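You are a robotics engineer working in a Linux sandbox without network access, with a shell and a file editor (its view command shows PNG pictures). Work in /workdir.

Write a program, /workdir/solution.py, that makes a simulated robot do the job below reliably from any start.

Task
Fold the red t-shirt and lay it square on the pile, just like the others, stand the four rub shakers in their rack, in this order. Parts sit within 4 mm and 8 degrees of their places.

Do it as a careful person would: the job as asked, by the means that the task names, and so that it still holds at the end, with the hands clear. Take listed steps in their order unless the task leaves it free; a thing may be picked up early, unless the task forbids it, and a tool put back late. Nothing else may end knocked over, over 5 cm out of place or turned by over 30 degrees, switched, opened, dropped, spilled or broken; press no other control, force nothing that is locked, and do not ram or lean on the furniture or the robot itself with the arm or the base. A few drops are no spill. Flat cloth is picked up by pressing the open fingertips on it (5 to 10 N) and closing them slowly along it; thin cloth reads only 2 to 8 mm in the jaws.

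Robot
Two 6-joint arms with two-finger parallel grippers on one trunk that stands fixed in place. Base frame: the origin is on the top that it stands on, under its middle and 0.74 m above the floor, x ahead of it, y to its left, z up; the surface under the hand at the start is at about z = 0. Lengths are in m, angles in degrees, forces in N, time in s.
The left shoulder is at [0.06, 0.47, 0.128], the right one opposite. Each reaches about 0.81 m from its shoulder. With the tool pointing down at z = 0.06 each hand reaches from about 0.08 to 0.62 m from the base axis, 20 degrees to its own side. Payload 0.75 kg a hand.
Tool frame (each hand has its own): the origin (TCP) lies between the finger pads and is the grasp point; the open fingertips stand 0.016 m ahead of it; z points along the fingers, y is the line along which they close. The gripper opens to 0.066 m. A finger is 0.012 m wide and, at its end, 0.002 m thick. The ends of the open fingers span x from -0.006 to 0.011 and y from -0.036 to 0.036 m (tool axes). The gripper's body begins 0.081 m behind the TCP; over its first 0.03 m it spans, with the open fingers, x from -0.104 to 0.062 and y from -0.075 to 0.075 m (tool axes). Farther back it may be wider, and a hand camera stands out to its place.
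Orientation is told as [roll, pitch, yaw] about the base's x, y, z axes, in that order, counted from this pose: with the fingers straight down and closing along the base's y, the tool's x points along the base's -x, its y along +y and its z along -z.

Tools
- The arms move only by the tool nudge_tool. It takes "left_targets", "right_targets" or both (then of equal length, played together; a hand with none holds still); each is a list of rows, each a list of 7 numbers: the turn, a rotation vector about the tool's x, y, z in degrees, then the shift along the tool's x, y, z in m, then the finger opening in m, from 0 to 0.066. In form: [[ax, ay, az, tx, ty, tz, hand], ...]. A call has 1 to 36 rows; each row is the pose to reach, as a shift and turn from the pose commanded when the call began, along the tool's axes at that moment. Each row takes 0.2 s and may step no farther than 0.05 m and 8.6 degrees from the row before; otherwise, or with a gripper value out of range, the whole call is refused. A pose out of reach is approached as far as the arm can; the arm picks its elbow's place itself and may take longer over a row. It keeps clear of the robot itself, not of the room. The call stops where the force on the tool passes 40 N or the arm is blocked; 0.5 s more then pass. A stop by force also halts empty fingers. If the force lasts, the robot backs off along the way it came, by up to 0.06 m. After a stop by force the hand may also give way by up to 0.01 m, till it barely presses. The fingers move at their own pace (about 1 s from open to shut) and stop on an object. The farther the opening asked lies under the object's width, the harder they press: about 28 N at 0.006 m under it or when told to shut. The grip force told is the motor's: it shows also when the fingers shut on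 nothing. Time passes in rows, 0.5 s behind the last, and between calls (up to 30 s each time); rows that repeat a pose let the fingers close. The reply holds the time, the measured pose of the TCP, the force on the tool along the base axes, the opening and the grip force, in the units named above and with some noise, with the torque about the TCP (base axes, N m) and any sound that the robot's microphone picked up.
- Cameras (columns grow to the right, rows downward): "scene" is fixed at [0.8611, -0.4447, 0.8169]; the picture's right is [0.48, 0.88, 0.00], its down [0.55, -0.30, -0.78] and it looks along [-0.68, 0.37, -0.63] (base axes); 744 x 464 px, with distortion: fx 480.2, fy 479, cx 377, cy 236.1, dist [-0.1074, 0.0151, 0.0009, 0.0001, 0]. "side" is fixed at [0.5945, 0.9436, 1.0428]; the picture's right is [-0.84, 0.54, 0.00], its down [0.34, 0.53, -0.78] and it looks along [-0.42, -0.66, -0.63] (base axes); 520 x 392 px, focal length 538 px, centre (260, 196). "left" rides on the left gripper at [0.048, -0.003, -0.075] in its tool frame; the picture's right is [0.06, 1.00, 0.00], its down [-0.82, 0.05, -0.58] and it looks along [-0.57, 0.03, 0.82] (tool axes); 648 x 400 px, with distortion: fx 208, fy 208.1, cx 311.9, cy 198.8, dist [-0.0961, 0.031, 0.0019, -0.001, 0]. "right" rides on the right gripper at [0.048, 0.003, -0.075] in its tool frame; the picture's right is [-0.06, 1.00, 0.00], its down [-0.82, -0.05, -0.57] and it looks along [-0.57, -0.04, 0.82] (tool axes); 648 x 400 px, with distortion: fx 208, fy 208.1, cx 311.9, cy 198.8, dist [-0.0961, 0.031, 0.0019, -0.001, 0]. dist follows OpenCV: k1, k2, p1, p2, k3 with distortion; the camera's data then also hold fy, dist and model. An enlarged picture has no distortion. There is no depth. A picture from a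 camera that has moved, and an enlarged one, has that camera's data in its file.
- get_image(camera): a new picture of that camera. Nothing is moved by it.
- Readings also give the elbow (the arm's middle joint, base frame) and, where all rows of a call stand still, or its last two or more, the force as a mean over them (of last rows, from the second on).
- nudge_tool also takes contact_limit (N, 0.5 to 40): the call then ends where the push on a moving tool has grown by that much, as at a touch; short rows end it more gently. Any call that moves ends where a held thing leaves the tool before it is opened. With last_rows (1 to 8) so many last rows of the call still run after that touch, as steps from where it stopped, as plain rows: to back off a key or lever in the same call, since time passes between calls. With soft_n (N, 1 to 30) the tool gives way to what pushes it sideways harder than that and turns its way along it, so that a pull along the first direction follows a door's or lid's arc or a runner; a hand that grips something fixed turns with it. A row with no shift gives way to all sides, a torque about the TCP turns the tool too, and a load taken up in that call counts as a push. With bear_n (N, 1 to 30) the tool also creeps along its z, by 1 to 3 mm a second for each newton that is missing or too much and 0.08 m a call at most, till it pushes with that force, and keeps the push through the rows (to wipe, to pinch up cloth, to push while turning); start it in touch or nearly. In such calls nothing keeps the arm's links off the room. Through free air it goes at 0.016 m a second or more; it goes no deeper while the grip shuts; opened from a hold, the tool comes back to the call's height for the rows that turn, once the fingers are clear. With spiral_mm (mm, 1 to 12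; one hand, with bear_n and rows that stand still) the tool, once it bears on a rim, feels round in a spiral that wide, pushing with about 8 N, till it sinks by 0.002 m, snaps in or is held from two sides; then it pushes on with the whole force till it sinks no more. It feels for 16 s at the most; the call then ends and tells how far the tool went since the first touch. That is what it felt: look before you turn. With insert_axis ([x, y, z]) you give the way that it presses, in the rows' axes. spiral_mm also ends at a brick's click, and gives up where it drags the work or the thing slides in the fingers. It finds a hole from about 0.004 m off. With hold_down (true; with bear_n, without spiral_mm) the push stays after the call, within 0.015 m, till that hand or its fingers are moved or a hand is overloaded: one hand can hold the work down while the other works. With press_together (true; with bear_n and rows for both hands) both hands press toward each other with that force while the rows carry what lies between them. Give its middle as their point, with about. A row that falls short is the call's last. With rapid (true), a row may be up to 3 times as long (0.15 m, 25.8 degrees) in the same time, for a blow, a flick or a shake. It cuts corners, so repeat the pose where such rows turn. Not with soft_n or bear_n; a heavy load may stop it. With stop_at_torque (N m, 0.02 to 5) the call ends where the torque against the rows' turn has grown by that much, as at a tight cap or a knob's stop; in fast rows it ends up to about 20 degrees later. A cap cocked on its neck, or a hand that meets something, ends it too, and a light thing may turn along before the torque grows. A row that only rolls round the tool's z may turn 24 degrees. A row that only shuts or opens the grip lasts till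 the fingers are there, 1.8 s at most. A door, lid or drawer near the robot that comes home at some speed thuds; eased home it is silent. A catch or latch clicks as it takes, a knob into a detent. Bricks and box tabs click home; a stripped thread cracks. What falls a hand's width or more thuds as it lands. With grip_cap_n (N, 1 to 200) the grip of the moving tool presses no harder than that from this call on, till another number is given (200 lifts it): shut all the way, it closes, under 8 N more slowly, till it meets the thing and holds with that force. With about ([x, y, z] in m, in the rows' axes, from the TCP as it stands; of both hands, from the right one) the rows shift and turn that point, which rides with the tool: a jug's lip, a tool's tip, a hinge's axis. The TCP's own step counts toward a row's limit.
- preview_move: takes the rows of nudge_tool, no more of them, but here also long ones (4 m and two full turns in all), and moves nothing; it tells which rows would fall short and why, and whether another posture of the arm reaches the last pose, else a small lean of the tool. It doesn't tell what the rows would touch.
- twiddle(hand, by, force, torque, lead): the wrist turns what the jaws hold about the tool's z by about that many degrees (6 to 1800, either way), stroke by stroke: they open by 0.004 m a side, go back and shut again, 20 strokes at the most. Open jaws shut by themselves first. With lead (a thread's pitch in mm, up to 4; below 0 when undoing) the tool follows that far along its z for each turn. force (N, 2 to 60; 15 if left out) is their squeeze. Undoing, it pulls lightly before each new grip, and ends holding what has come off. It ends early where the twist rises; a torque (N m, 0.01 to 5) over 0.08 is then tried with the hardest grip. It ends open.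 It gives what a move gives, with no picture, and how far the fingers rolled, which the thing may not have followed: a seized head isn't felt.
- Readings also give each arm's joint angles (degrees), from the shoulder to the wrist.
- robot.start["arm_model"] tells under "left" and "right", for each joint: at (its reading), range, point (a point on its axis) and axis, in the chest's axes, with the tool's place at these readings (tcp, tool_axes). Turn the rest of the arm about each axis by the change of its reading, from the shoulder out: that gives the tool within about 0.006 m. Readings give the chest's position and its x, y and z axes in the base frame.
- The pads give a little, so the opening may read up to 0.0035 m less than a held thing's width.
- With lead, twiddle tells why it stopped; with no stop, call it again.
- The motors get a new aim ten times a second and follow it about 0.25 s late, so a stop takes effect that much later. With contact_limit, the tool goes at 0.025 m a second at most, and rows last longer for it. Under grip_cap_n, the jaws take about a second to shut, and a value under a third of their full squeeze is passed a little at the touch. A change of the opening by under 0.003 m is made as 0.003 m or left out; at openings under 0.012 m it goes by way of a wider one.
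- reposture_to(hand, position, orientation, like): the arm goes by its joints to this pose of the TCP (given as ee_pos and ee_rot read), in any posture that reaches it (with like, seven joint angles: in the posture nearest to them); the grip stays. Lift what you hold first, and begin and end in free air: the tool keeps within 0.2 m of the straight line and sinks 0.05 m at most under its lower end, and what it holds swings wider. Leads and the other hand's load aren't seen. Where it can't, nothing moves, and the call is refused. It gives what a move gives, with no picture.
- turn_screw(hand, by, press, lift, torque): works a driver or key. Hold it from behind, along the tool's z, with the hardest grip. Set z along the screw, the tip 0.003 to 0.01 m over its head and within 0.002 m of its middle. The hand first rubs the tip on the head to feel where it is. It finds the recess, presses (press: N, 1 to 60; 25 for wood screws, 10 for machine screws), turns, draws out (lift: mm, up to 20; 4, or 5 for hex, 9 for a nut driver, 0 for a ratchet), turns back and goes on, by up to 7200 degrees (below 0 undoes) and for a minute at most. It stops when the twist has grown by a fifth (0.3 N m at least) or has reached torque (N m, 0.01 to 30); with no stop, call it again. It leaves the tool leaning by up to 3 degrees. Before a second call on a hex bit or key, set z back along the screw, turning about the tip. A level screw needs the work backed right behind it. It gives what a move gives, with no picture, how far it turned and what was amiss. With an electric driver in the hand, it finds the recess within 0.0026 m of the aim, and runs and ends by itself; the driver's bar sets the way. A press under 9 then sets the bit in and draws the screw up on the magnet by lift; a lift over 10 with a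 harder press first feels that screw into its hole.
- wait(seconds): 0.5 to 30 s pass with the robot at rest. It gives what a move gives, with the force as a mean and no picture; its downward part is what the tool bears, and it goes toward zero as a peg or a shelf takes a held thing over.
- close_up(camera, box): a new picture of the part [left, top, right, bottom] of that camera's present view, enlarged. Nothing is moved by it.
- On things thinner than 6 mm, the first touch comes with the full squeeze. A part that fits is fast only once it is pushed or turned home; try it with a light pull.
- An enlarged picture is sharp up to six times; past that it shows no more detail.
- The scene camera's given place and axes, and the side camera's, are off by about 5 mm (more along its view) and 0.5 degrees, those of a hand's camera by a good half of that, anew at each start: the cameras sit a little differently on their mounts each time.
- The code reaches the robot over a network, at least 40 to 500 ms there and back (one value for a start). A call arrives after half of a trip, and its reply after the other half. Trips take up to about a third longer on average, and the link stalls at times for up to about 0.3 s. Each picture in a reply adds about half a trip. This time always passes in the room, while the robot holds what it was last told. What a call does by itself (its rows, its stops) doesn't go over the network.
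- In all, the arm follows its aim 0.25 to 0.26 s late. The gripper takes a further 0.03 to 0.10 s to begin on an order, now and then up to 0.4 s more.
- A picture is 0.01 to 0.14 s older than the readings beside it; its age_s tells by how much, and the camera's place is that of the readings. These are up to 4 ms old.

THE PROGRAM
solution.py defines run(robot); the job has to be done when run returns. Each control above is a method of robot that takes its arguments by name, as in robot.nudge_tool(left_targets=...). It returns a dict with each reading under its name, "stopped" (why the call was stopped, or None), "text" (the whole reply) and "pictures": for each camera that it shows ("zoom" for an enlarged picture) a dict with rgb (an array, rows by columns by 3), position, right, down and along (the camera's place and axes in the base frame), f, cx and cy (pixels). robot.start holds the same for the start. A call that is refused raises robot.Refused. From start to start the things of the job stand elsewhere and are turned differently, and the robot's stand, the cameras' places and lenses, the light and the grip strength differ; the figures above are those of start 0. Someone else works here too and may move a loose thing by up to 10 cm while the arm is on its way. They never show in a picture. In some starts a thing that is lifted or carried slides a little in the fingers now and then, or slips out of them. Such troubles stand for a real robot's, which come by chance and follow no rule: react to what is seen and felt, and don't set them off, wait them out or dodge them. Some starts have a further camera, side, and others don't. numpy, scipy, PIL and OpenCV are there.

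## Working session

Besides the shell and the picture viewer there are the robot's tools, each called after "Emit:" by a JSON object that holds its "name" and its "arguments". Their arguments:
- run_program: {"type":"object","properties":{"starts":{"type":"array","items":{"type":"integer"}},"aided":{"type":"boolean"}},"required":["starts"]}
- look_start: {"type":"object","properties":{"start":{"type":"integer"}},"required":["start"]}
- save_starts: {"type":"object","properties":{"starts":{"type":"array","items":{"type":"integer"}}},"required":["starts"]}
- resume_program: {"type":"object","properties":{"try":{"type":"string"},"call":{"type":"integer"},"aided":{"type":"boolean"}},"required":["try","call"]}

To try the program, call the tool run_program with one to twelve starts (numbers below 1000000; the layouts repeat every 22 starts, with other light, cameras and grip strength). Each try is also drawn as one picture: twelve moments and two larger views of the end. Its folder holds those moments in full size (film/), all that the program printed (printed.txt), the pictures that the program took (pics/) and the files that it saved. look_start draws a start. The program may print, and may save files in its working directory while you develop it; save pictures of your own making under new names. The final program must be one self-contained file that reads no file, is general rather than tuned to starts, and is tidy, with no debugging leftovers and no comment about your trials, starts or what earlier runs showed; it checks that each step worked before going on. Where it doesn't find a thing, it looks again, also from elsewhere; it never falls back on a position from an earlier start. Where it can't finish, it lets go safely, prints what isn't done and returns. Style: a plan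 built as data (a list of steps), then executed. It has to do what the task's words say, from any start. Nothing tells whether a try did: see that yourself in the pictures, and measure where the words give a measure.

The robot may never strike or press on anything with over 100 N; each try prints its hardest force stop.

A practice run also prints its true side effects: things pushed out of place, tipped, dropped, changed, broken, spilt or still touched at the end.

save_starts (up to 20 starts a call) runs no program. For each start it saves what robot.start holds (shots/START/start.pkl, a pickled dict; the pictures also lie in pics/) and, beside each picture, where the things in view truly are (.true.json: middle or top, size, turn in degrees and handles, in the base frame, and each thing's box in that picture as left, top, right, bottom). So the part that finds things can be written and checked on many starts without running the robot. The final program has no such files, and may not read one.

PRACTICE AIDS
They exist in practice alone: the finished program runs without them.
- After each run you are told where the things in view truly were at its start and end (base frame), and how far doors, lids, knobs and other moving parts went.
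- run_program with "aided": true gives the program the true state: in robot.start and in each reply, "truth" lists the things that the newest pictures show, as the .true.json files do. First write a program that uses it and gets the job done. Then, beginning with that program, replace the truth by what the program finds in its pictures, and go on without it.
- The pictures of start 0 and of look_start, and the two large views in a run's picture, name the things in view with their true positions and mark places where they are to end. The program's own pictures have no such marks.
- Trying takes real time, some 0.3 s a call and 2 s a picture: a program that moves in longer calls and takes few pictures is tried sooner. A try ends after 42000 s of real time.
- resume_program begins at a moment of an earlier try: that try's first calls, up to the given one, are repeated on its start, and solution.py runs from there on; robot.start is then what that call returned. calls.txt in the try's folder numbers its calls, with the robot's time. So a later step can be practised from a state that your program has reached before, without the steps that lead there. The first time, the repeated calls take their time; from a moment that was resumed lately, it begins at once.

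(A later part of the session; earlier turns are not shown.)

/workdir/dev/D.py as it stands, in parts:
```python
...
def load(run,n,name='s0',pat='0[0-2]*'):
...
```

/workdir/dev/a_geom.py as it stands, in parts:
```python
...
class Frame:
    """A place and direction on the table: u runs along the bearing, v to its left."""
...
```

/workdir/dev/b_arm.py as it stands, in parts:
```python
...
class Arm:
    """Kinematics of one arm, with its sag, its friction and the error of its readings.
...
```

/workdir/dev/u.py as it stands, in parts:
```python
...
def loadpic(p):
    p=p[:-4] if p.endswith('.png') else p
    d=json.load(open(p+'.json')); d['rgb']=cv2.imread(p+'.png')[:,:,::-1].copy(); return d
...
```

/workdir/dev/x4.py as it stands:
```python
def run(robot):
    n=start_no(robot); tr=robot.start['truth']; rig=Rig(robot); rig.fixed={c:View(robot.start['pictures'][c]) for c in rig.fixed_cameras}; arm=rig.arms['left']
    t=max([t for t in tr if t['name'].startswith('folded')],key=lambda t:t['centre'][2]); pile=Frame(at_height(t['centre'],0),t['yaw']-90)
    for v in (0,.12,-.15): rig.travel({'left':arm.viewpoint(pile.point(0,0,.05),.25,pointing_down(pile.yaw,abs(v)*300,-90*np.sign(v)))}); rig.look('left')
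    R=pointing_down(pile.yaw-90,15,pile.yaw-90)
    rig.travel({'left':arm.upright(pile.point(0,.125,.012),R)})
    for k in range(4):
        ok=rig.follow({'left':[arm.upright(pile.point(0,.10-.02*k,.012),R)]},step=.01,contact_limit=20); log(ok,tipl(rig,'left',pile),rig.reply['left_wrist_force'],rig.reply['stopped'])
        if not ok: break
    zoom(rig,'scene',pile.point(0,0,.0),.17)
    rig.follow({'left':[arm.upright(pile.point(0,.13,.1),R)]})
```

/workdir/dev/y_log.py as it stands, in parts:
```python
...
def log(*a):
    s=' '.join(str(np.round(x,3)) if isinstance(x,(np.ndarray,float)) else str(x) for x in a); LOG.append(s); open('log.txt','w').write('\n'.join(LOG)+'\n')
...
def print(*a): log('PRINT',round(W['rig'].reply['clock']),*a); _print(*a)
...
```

View /tmp/b.png

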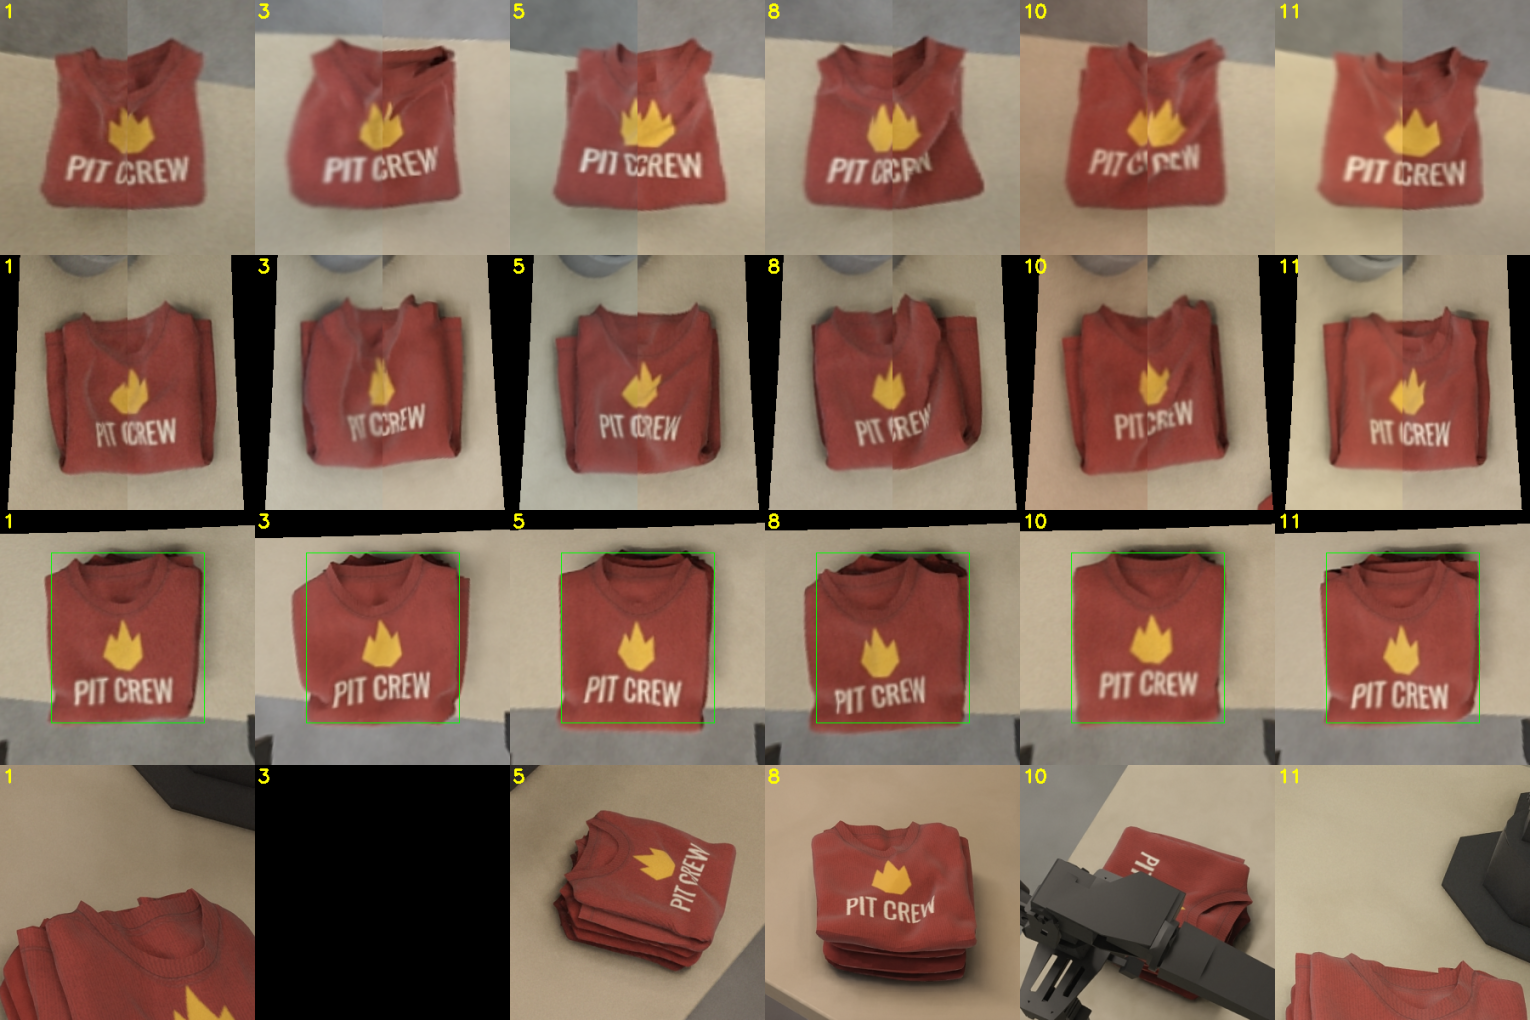

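View /tmp/a.png

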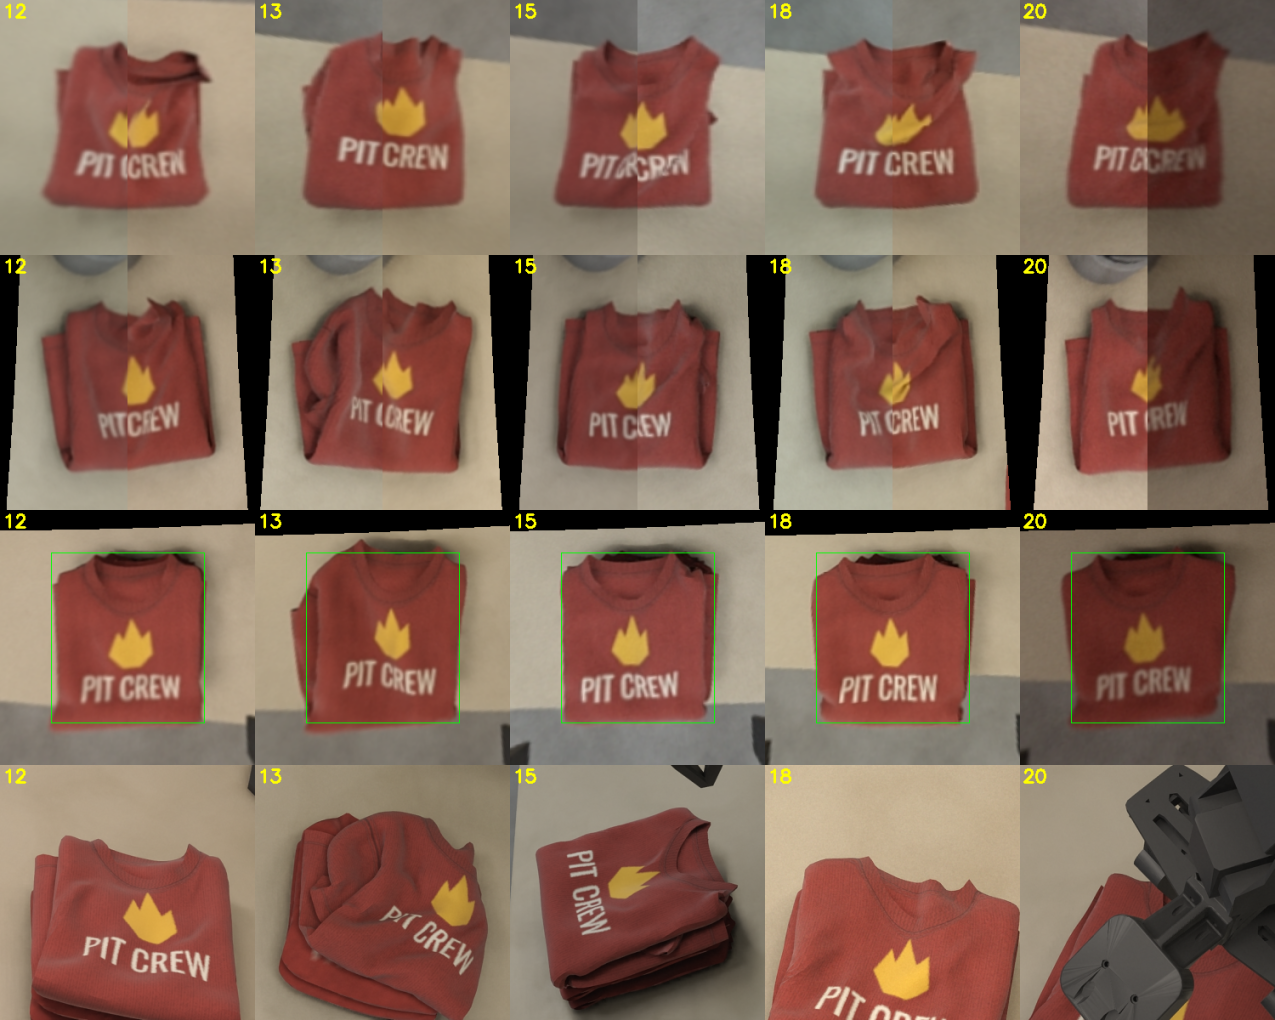

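```bash
cd /workdir; ls -ld --time-style=full-iso runs/016_start*/log.txt | cut -c34-; for s in 1 3 5 8 10 11 12 13 15 18 20; do echo "--- $s $(head -1 runs/016_start$s/log.txt)"; grep '^T \|^ home\|^ pile' runs/016_start$s/log.txt | grep -v 'T fetched\|T half' | cut -c1-170; done; cd dev; python3 mm.py 016 m5 0.85 6
```

```text
6-12-31 09:24:25.672900235 +0000 runs/016_start1/log.txt
6-12-31 09:26:39.400378699 +0000 runs/016_start10/log.txt
6-12-31 09:17:05.012354386 +0000 runs/016_start11/log.txt
6-12-31 09:19:58.859374108 +0000 runs/016_start12/log.txt
6-12-31 09:32:47.472979378 +0000 runs/016_start13/log.txt
6-12-31 09:26:15.198918078 +0000 runs/016_start15/log.txt
6-12-31 09:14:58.234068938 +0000 runs/016_start18/log.txt
6-12-31 09:22:08.791912049 +0000 runs/016_start20/log.txt
6-12-31 08:57:23.850993246 +0000 runs/016_start3/log.txt
6-12-31 09:30:27.254784245 +0000 runs/016_start5/log.txt
6-12-31 09:26:58.081149946 +0000 runs/016_start8/log.txt
6-12-31 08:22:42.906295268 +0000 runs/016_start9/log.txt
--- 1 1 {'COLLAR_ARC': 0.8, 'COLLAR_END': 0.01}
T turned corners [[-76, -94], [90, -91], [94, 80], [-80, 90]] hem [[-75, -38], [-75, 42]] neck [-86, 0] top 0.036 slabs [189, 47, 3.3] [[230, 361], [223, 364]]
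 pile [388, 423, 16.8]
 pile [415, 50, 5.6]
T laid corners [[-71, -90], [94, -88], [85, 79], [-92, 79]] hem [[-70, -29], [-88, 29]] neck [-84, -7] top 0.094 slabs [418, 48, 6.0] [[6, -2], [-1, 4]]
 pile [426, 40, 5.6]
 pile [393, 406, 22.1]
 home [388, 423, 16.8]
T back corners [[-78, -76], [86, -79], [87, 83], [-73, 99]] hem [[-67, -18], [-89, 35]] neck [-83, 19] top 0.097 slabs [396, 404, 25.0] [[7, -1], [0, 3]]
--- 3 3 {'COLLAR_ARC': 1.0, 'COLLAR_END': 0.01}
T turned corners [[-73, -90], [91, -90], [96, 79], [-70, 91]] hem [[-69, -42], [-70, 35]] neck [-85, -4] top 0.048 slabs [179, 40, 3.0] [[234, 231], [227, 236]]
 pile [388, 286, 14.4]
 pile [416, 51, 6.1]
T laid corners [[-50, -110], [92, -84], [89, 87], [-79, 89]] hem [[-69, -17], [-73, 60]] neck [-84, -4] top 0.096 slabs [421, 49, 7.0] [[5, -3], [-1, 4]]
 pile [424, 64, -0.8]
 home [388, 286, 14.4]
T back corners [[-50, -110], [92, -84], [89, 87], [-79, 89]] hem [[-69, -17], [-73, 60]] neck [-84, -4] top 0.096 slabs [421, 49, 7.0] [[5, -3], [-1, 4]]
--- 5 5 {'COLLAR_ARC': 1.0, 'COLLAR_END': 0.0}
T turned corners [[-66, -92], [93, -80], [86, 81], [-86, 83]] hem [[-64, -37], [-65, 33]] neck [-91, 16] top 0.044 slabs [188, 43, 2.7] [[226, 322], [219, 327]]
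 pile [393, 377, 9.6]
 pile [415, 45, -0.4]
T laid corners [[-72, -89], [100, -82], [101, 75], [-75, 80]] hem [[-60, -36], [-60, 28]] neck [-78, 7] top 0.097 slabs [416, 46, 0.0] [[5, 0], [-1, 6]]
 pile [417, 39, -5.5]
 pile [402, 376, 15.8]
 home [393, 377, 9.6]
T back corners [[-65, -90], [95, -77], [102, 79], [-74, 94]] hem [[-60, -35], [-59, 35]] neck [-81, 23] top 0.097 slabs [403, 373, 22.0] [[6, -4], [-1, 0]]
--- 8 8 {'COLLAR_ARC': 0.8, 'COLLAR_END': 0.01}
T turned corners [[-82, -89], [86, -100], [87, 70], [-69, 94]] hem [[-77, -34], [-70, 39]] neck [-85, -17] top 0.041 slabs [180, 46, 7.5] [[248, 224], [242, 230]]
 pile [388, 309, 8.1]
 pile [414, 48, 1.5]
T laid corners [[-74, -91], [101, -93], [97, 83], [-70, 89]] hem [[-73, -35], [-68, 33]] neck [-75, -24] top 0.092 slabs [415, 41, 2.0] [[5, 0], [-1, 7]]
 pile [430, 44, -9.5]
 pile [427, 43, -11.2]
 pile [388, 305, 19.1]
 home [388, 309, 8.1]
T back corners [[-74, -92], [102, -88], [95, 87], [-74, 89]] hem [[-72, -36], [-69, 34]] neck [-75, -21] top 0.091 slabs [384, 303, 28.0] [[8, 0], [1, 5]]
--- 10 10 {'COLLAR_ARC': 1.0, 'COLLAR_END': 0.0}
T turned corners [[-69, -87], [97, -81], [95, 76], [-92, 77]] hem [[-62, -35], [-60, 21]] neck [-81, 16] top 0.036 slabs [184, 38, 7.3] [[225, 196], [219, 203]]
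 pile [375, 263, -0.5]
 pile [414, 44, -0.3]
T laid corners [[-78, -84], [98, -76], [93, 86], [-82, 91]] hem [[-67, -39], [-65, 19]] neck [-87, 8] top 0.094 slabs [416, 42, 0.0] [[5, 0], [-1, 6]]
 pile [428, 38, -1.4]
 pile [372, 267, 1.9]
 home [375, 263, -0.5]
T back corners [[-69, -93], [94, -74], [91, 90], [-83, 92]] hem [[-66, -40], [-65, 18]] neck [-90, 12] top 0.093 slabs [366, 268, 3.0] [[6, -2], [-1, 4]]
--- 11 11 {'COLLAR_ARC': 0.8, 'COLLAR_END': 0.01}
T turned corners [[-84, -95], [86, -86], [83, 87], [-90, 89]] hem [[-84, -40], [-87, 33]] neck [-81, 6] top 0.039 slabs [187, 47, -0.3] [[202, 346], [195, 350]]
 pile [391, 391, 11.5]
 pile [416, 48, 1.0]
T laid corners [[-77, -89], [93, -84], [91, 82], [-88, 89]] hem [[-76, -38], [-88, 46]] neck [-74, -1] top 0.096 slabs [412, 50, 2.0] [[5, -1], [-1, 6]]
 pile [430, 42, -0.8]
 pile [386, 397, 20.2]
 home [391, 391, 11.5]
T back corners [[-78, -85], [88, -84], [93, 86], [-87, 94]] hem [[-75, -29], [-87, 51]] neck [-76, 13] top 0.094 slabs [382, 391, 23.0] [[6, -3], [-1, 1]]
--- 12 12 {'COLLAR_ARC': 1.0, 'COLLAR_END': 0.01}
T turned corners [[-69, -92], [90, -87], [92, 85], [-73, 86]] hem [[-70, -47], [-69, 29]] neck [-81, 21] top 0.05 slabs [182, 42, 7.1] [[232, 218], [225, 223]]
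 pile [381, 289, 7.3]
 pile [412, 49, 4.9]
T laid corners [[-62, -90], [99, -84], [97, 88], [-78, 86]] hem [[-61, -38], [-65, 45]] neck [-80, 9] top 0.096 slabs [414, 47, 6.0] [[5, -3], [-2, 4]]
 pile [409, 52, 4.9]
 pile [395, 287, 5.9]
 home [381, 289, 7.3]
T back corners [[-62, -89], [96, -82], [100, 90], [-84, 84]] hem [[-61, -38], [-66, 48]] neck [-83, 18] top 0.095 slabs [395, 285, 12.0] [[5, -3], [-1, 1]]
--- 13 13 {'COLLAR_ARC': 1.0, 'COLLAR_END': 0.0}
T turned corners [[92, -83], [95, 86], [-91, 94], [-45, -108]] hem [[-49, -53], [-58, 15]] neck [-100, 29] top 0.041 slabs [186, 40, -4.0] [[198, 337], [191, 343]]
 pile [398, 366, 1.3]
 pile [416, 48, 0.9]
T laid corners [[96, -83], [94, 86], [-84, 98], [-92, -60]] hem [[-33, -51], [-67, 5]] neck [-96, 22] top 0.1 slabs [418, 45, 1.0] [[5, 0], [-2, 7]]
 pile [398, 58, -2.4]
 pile [409, 301, -4.4]
 pile [404, 359, -3.8]
 home [398, 366, 1.3]
T back corners [[65, -63], [94, 94], [-98, 98], [-54, -87]] hem [[-48, -21], [-67, 70]] neck [-93, 86] top 0.106 slabs [412, 350, -9.0] [[7, 0], [1, 5]]
--- 15 15 {'COLLAR_ARC': 0.8, 'COLLAR_END': 0.01}
T turned corners [[98, -83], [101, 77], [-62, 90], [-73, -84]] hem [[-67, -28], [-61, 35]] neck [-80, 10] top 0.046 slabs [185, 40, -2.5] [[202, 379], [197, 385]]
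 pile [390, 411, -3.3]
 pile [412, 44, -1.2]
T laid corners [[-81, -87], [96, -83], [95, 78], [-72, 97]] hem [[-80, -34], [-75, 45]] neck [-87, -6] top 0.102 slabs [421, 44, -1.0] [[5, 1], [-1, 6]]
 pile [423, 36, -4.7]
 pile [395, 416, 5.3]
 home [390, 411, -3.3]
T back corners [[-82, -84], [93, -78], [93, 84], [-74, 99]] hem [[-81, -31], [-76, 53]] neck [-88, 5] top 0.098 slabs [398, 414, 7.0] [[6, -4], [-1, 1]]
--- 18 18 {'COLLAR_ARC': 1.0, 'COLLAR_END': 0.01}
T turned corners [[-63, -91], [102, -80], [99, 81], [-79, 77]] hem [[-62, -38], [-63, 31]] neck [-85, 10] top 0.037 slabs [181, 42, 4.8] [[182, 207], [177, 213]]
 pile [336, 262, -4.4]
 pile [416, 51, 1.4]
T laid corners [[-68, -94], [96, -79], [98, 82], [-81, 87]] hem [[-76, -31], [-69, 41]] neck [-86, -4] top 0.093 slabs [424, 52, 2.0] [[6, -1], [-1, 6]]
 pile [419, 43, -5.4]
 pile [351, 274, 5.7]
 home [336, 262, -4.4]
T back corners [[-77, -81], [91, -73], [98, 87], [-81, 98]] hem [[-76, -28], [-71, 47]] neck [-89, 16] top 0.093 slabs [353, 265, 14.0] [[6, -4], [1, -1]]
--- 20 20 {'COLLAR_ARC': 1.0, 'COLLAR_END': 0.0}
T turned corners [[-104, -59], [85, -86], [79, 88], [-102, 79]] hem [[-69, -34], [-72, 34]] neck [-101, 14] top 0.039 slabs [184, 44, 3.6] [[149, 242], [143, 250]]
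 pile [323, 294, 1.4]
 pile [412, 43, -0.0]
T laid corners [[-70, -101], [93, -87], [91, 77], [-85, 103]] hem [[-64, -45], [-76, 21]] neck [-91, -9] top 0.095 slabs [406, 47, 1.0] [[5, -1], [-2, 6]]
 pile [405, 42, -9.6]
 pile [330, 309, 3.5]
 home [323, 294, 1.4]
T back corners [[-74, -94], [91, -84], [92, 79], [-84, 108]] hem [[-64, -42], [-75, 24]] neck [-94, -3] top 0.096 slabs [325, 305, 17.0] [[6, -4], [0, 1]][ WARN:0@0.022] global loadsave.cpp:275 findDecoder imread_('/workdir/runs/016_start9/m5.png'): can't open/read file: check file path/integrity
```

View /tmp/a.png

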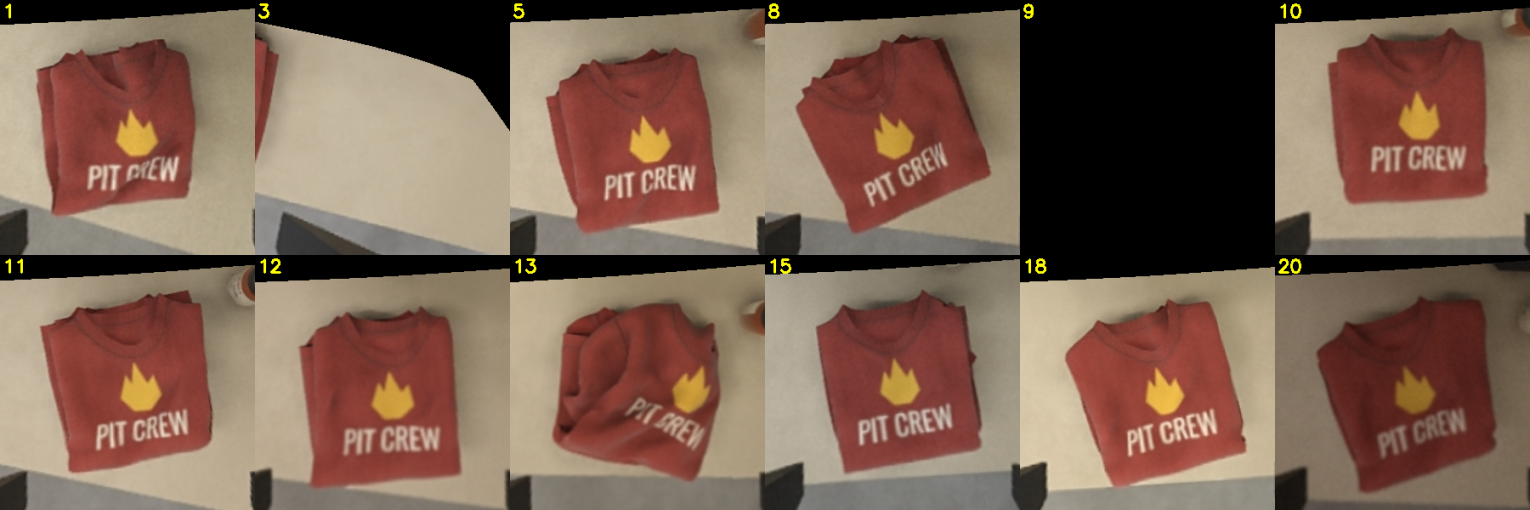

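```bash
cd /workdir; ls runs | tr '\n' ' '; for d in runs/014_start*; do echo "--- $d"; grep -i 'pile\|T \|back\|TROUBLE' $d/log.txt | tail -n 8 | cut -c1-200; done; grep -n -i -B2 -A28 'def _push\|def push' dev/old/*.py dev/x8.py dev/x5.py dev/x4.py dev/x3.py | head -90; cat dev/L.py dev/D.py
```

```text
003_start0 004_start7 005_start2 005_start20 005_start21 006_start13 006_start14 006_start2 006_start21 006_start24 006_start29 006_start4 006_start7 007_start13 007_start14 007_start2 007_start20 007_start21 007_start22 007_start24 007_start28 007_start29 007_start33 007_start4 007_start7 008_start13 008_start14 008_start2 008_start21 008_start22 008_start28 008_start29 008_start7 009_start2 010_start2 011_start14 011_start2 011_start21 011_start22 011_start28 011_start29 011_start36 011_start7 012_start1 012_start12 012_start13 012_start16 012_start20 012_start3 012_start5 012_start6 012_start8 012_start9 013_start1 013_start10 013_start12 013_start15 013_start17 013_start20 013_start23 013_start3 013_start5 013_start8 014_start0 014_start14 014_start16 014_start2 014_start21 014_start28 014_start29 014_start6 014_start7 015_start0 015_start14 015_start2 015_start21 015_start22 015_start24 015_start28 015_start29 015_start6 015_start7 016_start1 016_start10 016_start11 016_start12 016_start13 016_start15 016_start18 016_start20 016_start3 016_start5 016_start8 016_start9 --- runs/014_start0
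start [120, -57, 1.1] [364, 292, -21.0]
 pile [356, 298, -18.0]
 pile [414, 44, -1.2]
true pile ([0.417, 0.048, 0.051], 0.0)
 pile [402, 244, -21.3]
TROUBLE the place [0.51 0.16 0.01] is out of reach
--- runs/014_start14
start [123, -57, 2.5] [412, 276, 3.0]
 pile [401, 278, 2.3]
 pile [416, 44, 1.0]
true pile ([0.417, 0.041, 0.051], 1.0)
 pile [405, 214, -4.8]
 pile [406, 286, -2.9]
back [401, 278, 2.3] [406, 286, -2.9]
--- runs/014_start16
start [122, -56, 1.9] [380, 316, -3.0]
 pile [374, 321, -0.4]
 pile [413, 45, 1.0]
true pile ([0.414, 0.044, 0.051], 2.0)
 pile [402, 229, -5.8]
 pile [407, 331, -4.0]
 pile [378, 312, 2.8]
back [374, 321, -0.4] [378, 312, 2.8]
--- runs/014_start2
 pile [386, 345, -9.4]
 pile [414, 46, -0.8]
true pile ([0.42, 0.047, 0.051], 0.0)
 pile [412, 225, -14.5]
  stop None ['left hand out of reach, approached as far as the arm can'] [[423, 132, 25]]
 pile [434, 266, -10.6]
 pile [449, 354, -14.2]
TROUBLE no hand can get behind the pile
--- runs/014_start21
start [121, -56, 2.8] [364, 284, -9.0]
 pile [368, 286, -7.8]
 pile [409, 44, -0.3]
true pile ([0.404, 0.04, 0.051], 0.0)
 pile [388, 245, -9.4]
 pile [397, 295, -8.2]
 pile [360, 281, -5.7]
back [368, 286, -7.8] [360, 281, -5.7]
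--- runs/014_start28
start [124, 43, 2.7] [388, 396, -3.0]
 pile [386, 411, -6.4]
 pile [415, 45, -0.3]
true pile ([0.415, 0.041, 0.051], 0.0)
 pile [405, 224, -4.3]
 pile [389, 419, -7.1]
back [386, 411, -6.4] [389, 419, -7.1]
--- runs/014_start29
 pile [415, 46, -0.2]
true pile ([0.415, 0.044, 0.051], 1.0)
  stop stopped in row 3 (left hand): the held thing left the tool; the commanded pose is now the measured one [] [[273, 112, 72], [283, -7, 72]]
 pile [422, 216, -4.8]
 pile [425, 330, -11.5]
 pile [385, 332, -10.2]
 pile [388, 309, -8.1]
back [391, 309, -6.5] [388, 309, -8.1]
--- runs/014_start6
start [125, 43, 2.8] [388, 412, -3.0]
 pile [387, 412, -6.5]
 pile [413, 44, -0.6]
true pile ([0.413, 0.04, 0.051], -1.0)
 pile [402, 220, -10.2]
  stop None ['left hand out of reach, approached as far as the arm can'] [[405, 181, 25]]
 pile [383, 420, -4.4]
back [387, 412, -6.5] [383, 420, -4.4]
--- runs/014_start7
start [137, -56, 1.1] [396, 308, -3.0]
 pile [391, 309, -6.5]
 pile [416, 47, 0.4]
true pile ([0.416, 0.045, 0.051], 1.0)
 pile [399, 222, -3.6]
 pile [391, 343, -17.1]
 pile [388, 305, -14.0]
back [391, 309, -6.5] [388, 305, -14.0]
dev/old/h_shirt.py-85-        raise Trouble("the pile does not slide back to its place")
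dev/old/h_shirt.py-86-
dev/old/h_shirt.py:87:    def _push(self, pile):
dev/old/h_shirt.py-88-        """Push low on one side of the pile, as far toward its place as one hand can."""
dev/old/h_shirt.py-89-        rig = self.rig
dev/old/h_shirt.py-90-        way = pile.local(self.home.origin)
dev/old/h_shirt.py-91-        side = 90.0 * np.round(bearing(way) / 90.0)
dev/old/h_shirt.py-92-        slant = np.clip(bearing(way) - side, -20, 20)
dev/old/h_shirt.py-93-        length = np.linalg.norm(way) * np.cos(np.radians(bearing(way) - side - slant))
dev/old/h_shirt.py-94-        spin = np.clip(self.home.yaw - pile.yaw, -100 * length, 100 * length)
dev/old/h_shirt.py-95-        goal = Frame(pile.origin + length * heading(pile.yaw + side + slant), pile.yaw + spin)
dev/old/h_shirt.py-96-        depth = 0.092 if side % 180 else 0.1
dev/old/h_shirt.py-97-        contact = -depth / np.cos(np.radians(slant)) * heading(side + slant)
dev/old/h_shirt.py-98-
dev/old/h_shirt.py:99:        def pushing(hand, share, gap=0.0, height=0.012):
dev/old/h_shirt.py-100-            frame = between(pile, goal, share)
dev/old/h_shirt.py-101-            toward = frame.yaw + side
dev/old/h_shirt.py-102-            yaw = toward if abs(wrap(toward - rig.arms[hand].outward(frame.origin))) < 110 else toward + 180
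dev/old/h_shirt.py-103-            target = rig.arms[hand].upright(frame.point(*(contact - gap * heading(side))[:2], height),
dev/old/h_shirt.py-104-                                            pointing_down(yaw, 18, toward))
dev/old/h_shirt.py-105-            lean = np.degrees(np.arcsin(target[:3, 2] @ heading(toward)))
dev/old/h_shirt.py-106-            return target if 15 < lean < 33 and abs(target[2, 1]) < 0.15 else None
dev/old/h_shirt.py-107-
dev/old/h_shirt.py-108-        def longest_push(hand):
dev/old/h_shirt.py-109-            shares = np.linspace(0, 1, 13)
dev/old/h_shirt.py-110-            if rig.arms[hand].distance(pile.origin) > 0.8 or pushing(hand, 0, 0.035) is None:
dev/old/h_shirt.py-111-                return []
dev/old/h_shirt.py-112-            return list(takewhile(lambda share: pushing(hand, share) is not None, shares))
dev/old/h_shirt.py-113-
dev/old/h_shirt.py-114-        hand = max(HANDS, key=lambda hand: len(longest_push(hand)))
dev/old/h_shirt.py-115-        shares = longest_push(hand)
dev/old/h_shirt.py-116-        if len(shares) < 2:
dev/old/h_shirt.py-117-            raise Trouble("no hand can get behind the pile")
dev/old/h_shirt.py-118-        rig.rest(*(other for other in HANDS if other != hand))
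dev/old/h_shirt.py-119-        rig.travel({hand: pushing(hand, 0, 0.035)}, height=0.19, grip=WIDE_OPEN)
dev/old/h_shirt.py-120-        rig.follow({hand: [pushing(hand, share) for share in shares]}, step=0.012)
dev/old/h_shirt.py-121-        away = -0.03 * heading(pile.yaw + side)
dev/old/h_shirt.py-122-        rig.follow({hand: [shifted(rig.where(hand), away + 0.01 * Z)]}, step=0.015)
dev/old/h_shirt.py-123-        self.table.pile = between(pile, goal, shares[-1])
dev/old/h_shirt.py-124-
dev/old/h_shirt.py-125-
dev/old/h_shirt.py-126-# ---------------------------------------------------------------- folding the shirt
dev/old/h_shirt.py-127-
--
dev/x5.py-10-def tpile(rig,off):
dev/x5.py-11-    t=max([t for t in rig.robot.get_image(camera='scene')['truth'] if t['name'].startswith('folded')],key=lambda t:t['centre'][2]); return Frame(at_height(t['centre'],0)+off,t['yaw']-90)
dev/x5.py:12:def push(rig,pile,goal,s):
dev/x5.py-13-    arm=rig.arms['left']; d=pile.local(goal); c=np.array([np.clip(d[0]/d[1]*s*.098,-.04,.04),s*.098]); R=pointing_down(pile.yaw-90,18,pile.yaw-s*90)
dev/x5.py-14-    rig.travel({'left':arm.upright(pile.point(c[0],s*.13,.012),R)},height=.19,grip=.066)
dev/x5.py-15-    ok=rig.follow({'left':[arm.upright(pile.point(*(c+d*t),.012),R) for t in (0,.5,1)]},step=.012)
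dev/x5.py-16-    rig.follow({'left':[arm.upright(pile.point(*(c+d+[0,s*.03]),z),R) for z in (.02,.15)]}); log('push',ok,d)
dev/x5.py-17-def rect(L):
dev/x5.py-18-    L=L[np.linalg.norm(L-np.median(L,0),axis=1)<.2]; (c,(a,b),ang)=cv2.minAreaRect((L*1000).astype(np.float32)); return np.array(c)/1000,(ang+45)%90-45
dev/x5.py-19-def run(robot):
dev/x5.py-20-    n=start_no(robot); tr=robot.start['truth']; rig,shirt=begin(robot); log(n,VAR[n]); (su,sv),dm,du,k,tv=VAR[n]; F=.09
dev/x5.py-21-    t=[t for t in tr if t['name']=='red t-shirt'][0]; off=shirt.point(.18,0)-at_height(t['centre'],0); home=tpile(rig,off)
dev/x5.py-22-    poly=PATTERN; G=[((-.06,y),(-.02,y)) for y in(-.09,.09)]+[((.4,y),(.44,y)) for y in(-.09,.09)]; U=(.04,.12,.2,.28,.36)
dev/x5.py-23-    park(rig,shirt,'right')
dev/x5.py-24-    for i,hand in enumerate(HANDS):
dev/x5.py-25-        s=SIDE[hand]; arm=rig.arms[hand]; R=lambda a:pointing_down(shirt.yaw+s*a)
dev/x5.py-26-        grab(rig,shirt,{hand:arm.level_jaws(shirt.point(su,s*sv,.004),R(-32))},.03)
dev/x5.py-27-        ve=2*F-sv+.022; d=(sv-ve)/2
dev/x5.py-28-        P=[arm.upright(shirt.point(su+a,s*(sv-2*d*t),z),R(-32+64*t)) for t,a,z in((.25,dm*.6,.006+k*d/2),(.5,dm,k*d),(.8,dm*.8+du*.2,.014+k*d*.4),(1,du,.022))]
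dev/x5.py-29-        rig.follow({hand:P},step=.02); release(rig,shirt,{hand:P[-1]},(0,-s*.015))
dev/x5.py-30-        for attempt in (0,1):
dev/x5.py-31-            views=both(rig,shirt); pts=cloth_outline(views,.005); old=shirt
dev/x5.py-32-            shirt=track(shirt,pts,poly,lambda p:(p[:,1]*s<.06)&(abs(p[:,1])<.27)&(p[:,0]<.45))
dev/x5.py-33-            L=shirt.local(pts); f=[edge(L,1,s*.1,(u-.015,u+.015),.06) for u in U]; log('fold',s,np.array(f)); mosaic('hm'[attempt]+'%d'%i,views,shirt,lines=G)
dev/x5.py-34-            Q=L*[1,s]; Q=Q[(Q[:,0]>.27)&(Q[:,0]<.42)&(Q[:,1]<.17)]; c=Q[np.argsort(Q[:,1])[-2:]].mean(0); log('hemcorner',c)
dev/x5.py-35-            if attempt or c[1]<.118 or c[0]>.372: mosaic('m%d'%i,views,shirt,lines=G); break
dev/x5.py-36-            a=c-[0,.011]; grab(rig,shirt,{hand:arm.level_jaws(shirt.point(a[0],s*a[1],.004),R(0))},.03)
dev/x5.py-37-            P=[arm.upright(shirt.point(u,s*v,z),R(0)) for u,v,z in((a[0]+.01,.1,.045),(.368,.065,.04),(.376,.04,.018))]
dev/x5.py-38-            rig.follow({hand:P},step=.02); release(rig,shirt,{hand:P[-1]},(0,-s*.015))
dev/x5.py-39-        if i==0: poly=np.vstack([HALF_PATTERN[:7],[(.008,f[0])],np.c_[U,f],[(.386,f[-1])],PATTERN[14:]])
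dev/x5.py-40-        state(rig,'s%d'%i,shirt=shirt,home=home,off=off)
import os
for _f in os.environ.get('M','a_geom b_arm c_view d_cal e_cloth f_find g_shake h_shirt i_plan').split(): exec(compile(open(f'/workdir/dev/{_f}.py').read(),_f,'exec'))
import pickle,glob,json,sys,time
from u import start,truth,loadpic
np.set_printoptions(precision=2,suppress=True,linewidth=200)
def tframe(t):
    C=np.array(t['own_corners'])[:,:2]; n=np.array(t['neck'])[:2]; src=np.array([[.385,.1505],[.385,-.1505],[.079,-.23],[.079,.23],[0,0]]); dst=np.vstack([C,n])
    a=src-src.mean(0); b=dst-dst.mean(0); th=np.arctan2((a[:,0]*b[:,1]-a[:,1]*b[:,0]).sum(),(a*b).sum()); M=np.array([[np.cos(th),np.sin(th)],[-np.sin(th),np.cos(th)]])
    return Frame(np.r_[dst.mean(0)-src.mean(0)@M,0],np.degrees(th))
class Fake:
    def __init__(s,i): s.start=start(i)
"offline data: calibrated views of an earlier run"
from L import *
def load(run,n,name='s0',pat='0[0-2]*'):
    d=pickle.load(open(f'/workdir/runs/{run}_start{n}/{name}.pkl','rb')); arms={}
    for h,v in d.pop('arms').items(): a=Arm.__new__(Arm); a.__dict__.update(v); arms[h]=a
    V=[]
    for f in sorted(glob.glob(f'/workdir/runs/{run}_start{n}/pics/{pat}.png')):
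        c=f.split('_')[-1][:-4]
        if c=='zoom': continue
        v=View(loadpic(f),arms.get(c)); v.name=f.split('/')[-1][:-4]; V.append(v)
    return arms,V,d
```

```bash
cd /workdir; ls runs/014_start28 runs/016_start8 | head -50; cd dev; python3 mm.py 014 m4,m5,z0,z1 0.7 9 2>/dev/null
```

```text
runs/014_start28:
calls.txt
film
film.png
log.txt
m1.png
m2.png
m3.png
m4.png
m5.png
pics
printed.txt
s1.pkl
s2.pkl
s3.pkl
s4.pkl
s5.pkl
solution.py

runs/016_start8:
arms.pkl
calls.txt
film
film.png
log.txt
m1.png
m2.png
m3.png
m4.png
m5.png
pics
printed.txt
solution.py
```

View /tmp/a.png

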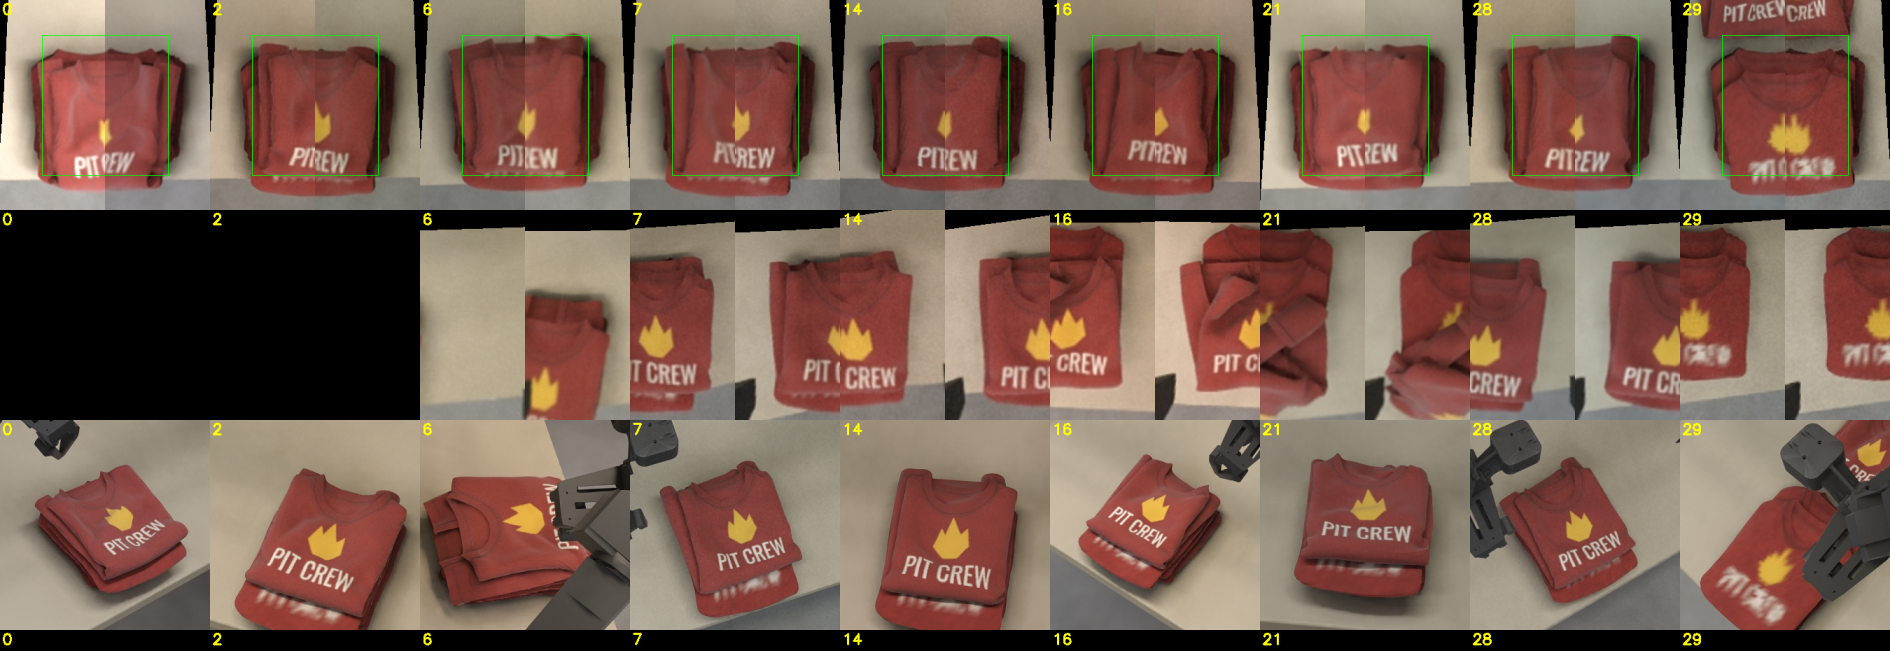

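```bash
cd /workdir/dev; cat > t22.py <<'E'
from D import *
import re
def pileviews(n):
    "hand views that look at the pile, with logged truth"
    L=open(f'/workdir/runs/016_start{n}/log.txt').read()
    T={m[1]:Frame(np.array([int(m[2]),int(m[3]),0])/1000,float(m[4])) for m in re.finditer(r'T (fetched|laid|back) .*slabs \[(\d+), (\d+), ([-\d.]+)\]',L)}
    fs=sorted(glob.glob(f'/workdir/runs/016_start{n}/pics/*_left.png')); d=pickle.load(open(f'/workdir/runs/016_start{n}/arms.pkl','rb')); a=Arm.__new__(Arm); a.__dict__.update(d['arms']['left'])
    out=[]
    for f in fs:
        p=loadpic(f); pos=np.array(p['position'])
        if .37<pos[2]<.45 and pos[0]>.2 and p['along'][2]<-.6: out.append((f.split('/')[-1],pos.round(2)))
    return T,a,out
if __name__=='__main__':
  for n in (3,8): print(n,pileviews(n)[2])
E
python3 t22.py; grep -n 'get_image' ../runs/016_start3/calls.txt | tail -n 32 | cut -c1-100
```

```text
3 [('031_left.png', array([0.21, 0.47, 0.4 ])), ('038_left.png', array([0.31, 0.35, 0.45])), ('229_left.png', array([0.34, 0.28, 0.42])), ('238_left.png', array([0.3 , 0.11, 0.4 ])), ('258_left.png', array([0.31, 0.11, 0.42])), ('261_left.png', array([0.3 , 0.12, 0.42])), ('264_left.png', array([0.3 , 0.11, 0.42])), ('268_left.png', array([0.31, 0.13, 0.41])), ('271_left.png', array([0.31, 0.13, 0.42])), ('275_left.png', array([0.31, 0.13, 0.41])), ('278_left.png', array([0.31, 0.13, 0.41])), ('282_left.png', array([0.31, 0.13, 0.41])), ('285_left.png', array([0.3 , 0.13, 0.41])), ('289_left.png', array([0.31, 0.13, 0.41])), ('291_left.png', array([0.31, 0.13, 0.42])), ('294_left.png', array([0.31, 0.13, 0.42])), ('298_left.png', array([0.31, 0.13, 0.41]))]
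8 [('031_left.png', array([0.2 , 0.46, 0.4 ])), ('210_left.png', array([0.34, 0.3 , 0.42])), ('219_left.png', array([0.29, 0.1 , 0.4 ])), ('240_left.png', array([0.3 , 0.11, 0.42])), ('243_left.png', array([0.3 , 0.11, 0.42])), ('246_left.png', array([0.3 , 0.11, 0.42])), ('250_left.png', array([0.31, 0.12, 0.41])), ('252_left.png', array([0.31, 0.12, 0.42])), ('261_left.png', array([0.33, 0.3 , 0.44]))]
205:205 297.2 s get_image
211:211 309.0 s get_image
212:212 309.2 s get_image
214:214 313.2 s get_image
215:215 313.4 s get_image
216:216 313.7 s get_image
218:218 316.4 s get_image
230:230 346.1 s get_image
231:231 346.4 s get_image
233:233 347.6 s get_image
236:236 354.1 s get_image
237:237 354.3 s get_image
238:238 354.6 s get_image
240:240 355.9 s get_image
243:243 362.1 s get_image
244:244 362.3 s get_image
245:245 362.5 s get_image
247:247 363.8 s get_image
250:250 369.9 s get_image
251:251 370.1 s get_image
252:252 370.4 s get_image
254:254 371.7 s get_image
257:257 377.8 s get_image
258:258 378.1 s get_image
259:259 378.3 s get_image
261:261 379.6 s get_image
263:263 380.8 s get_image
266:266 386.9 s get_image
267:267 387.1 s get_image
268:268 387.4 s get_image
270:270 388.7 s get_image
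271:271 389.0 s get_image
```

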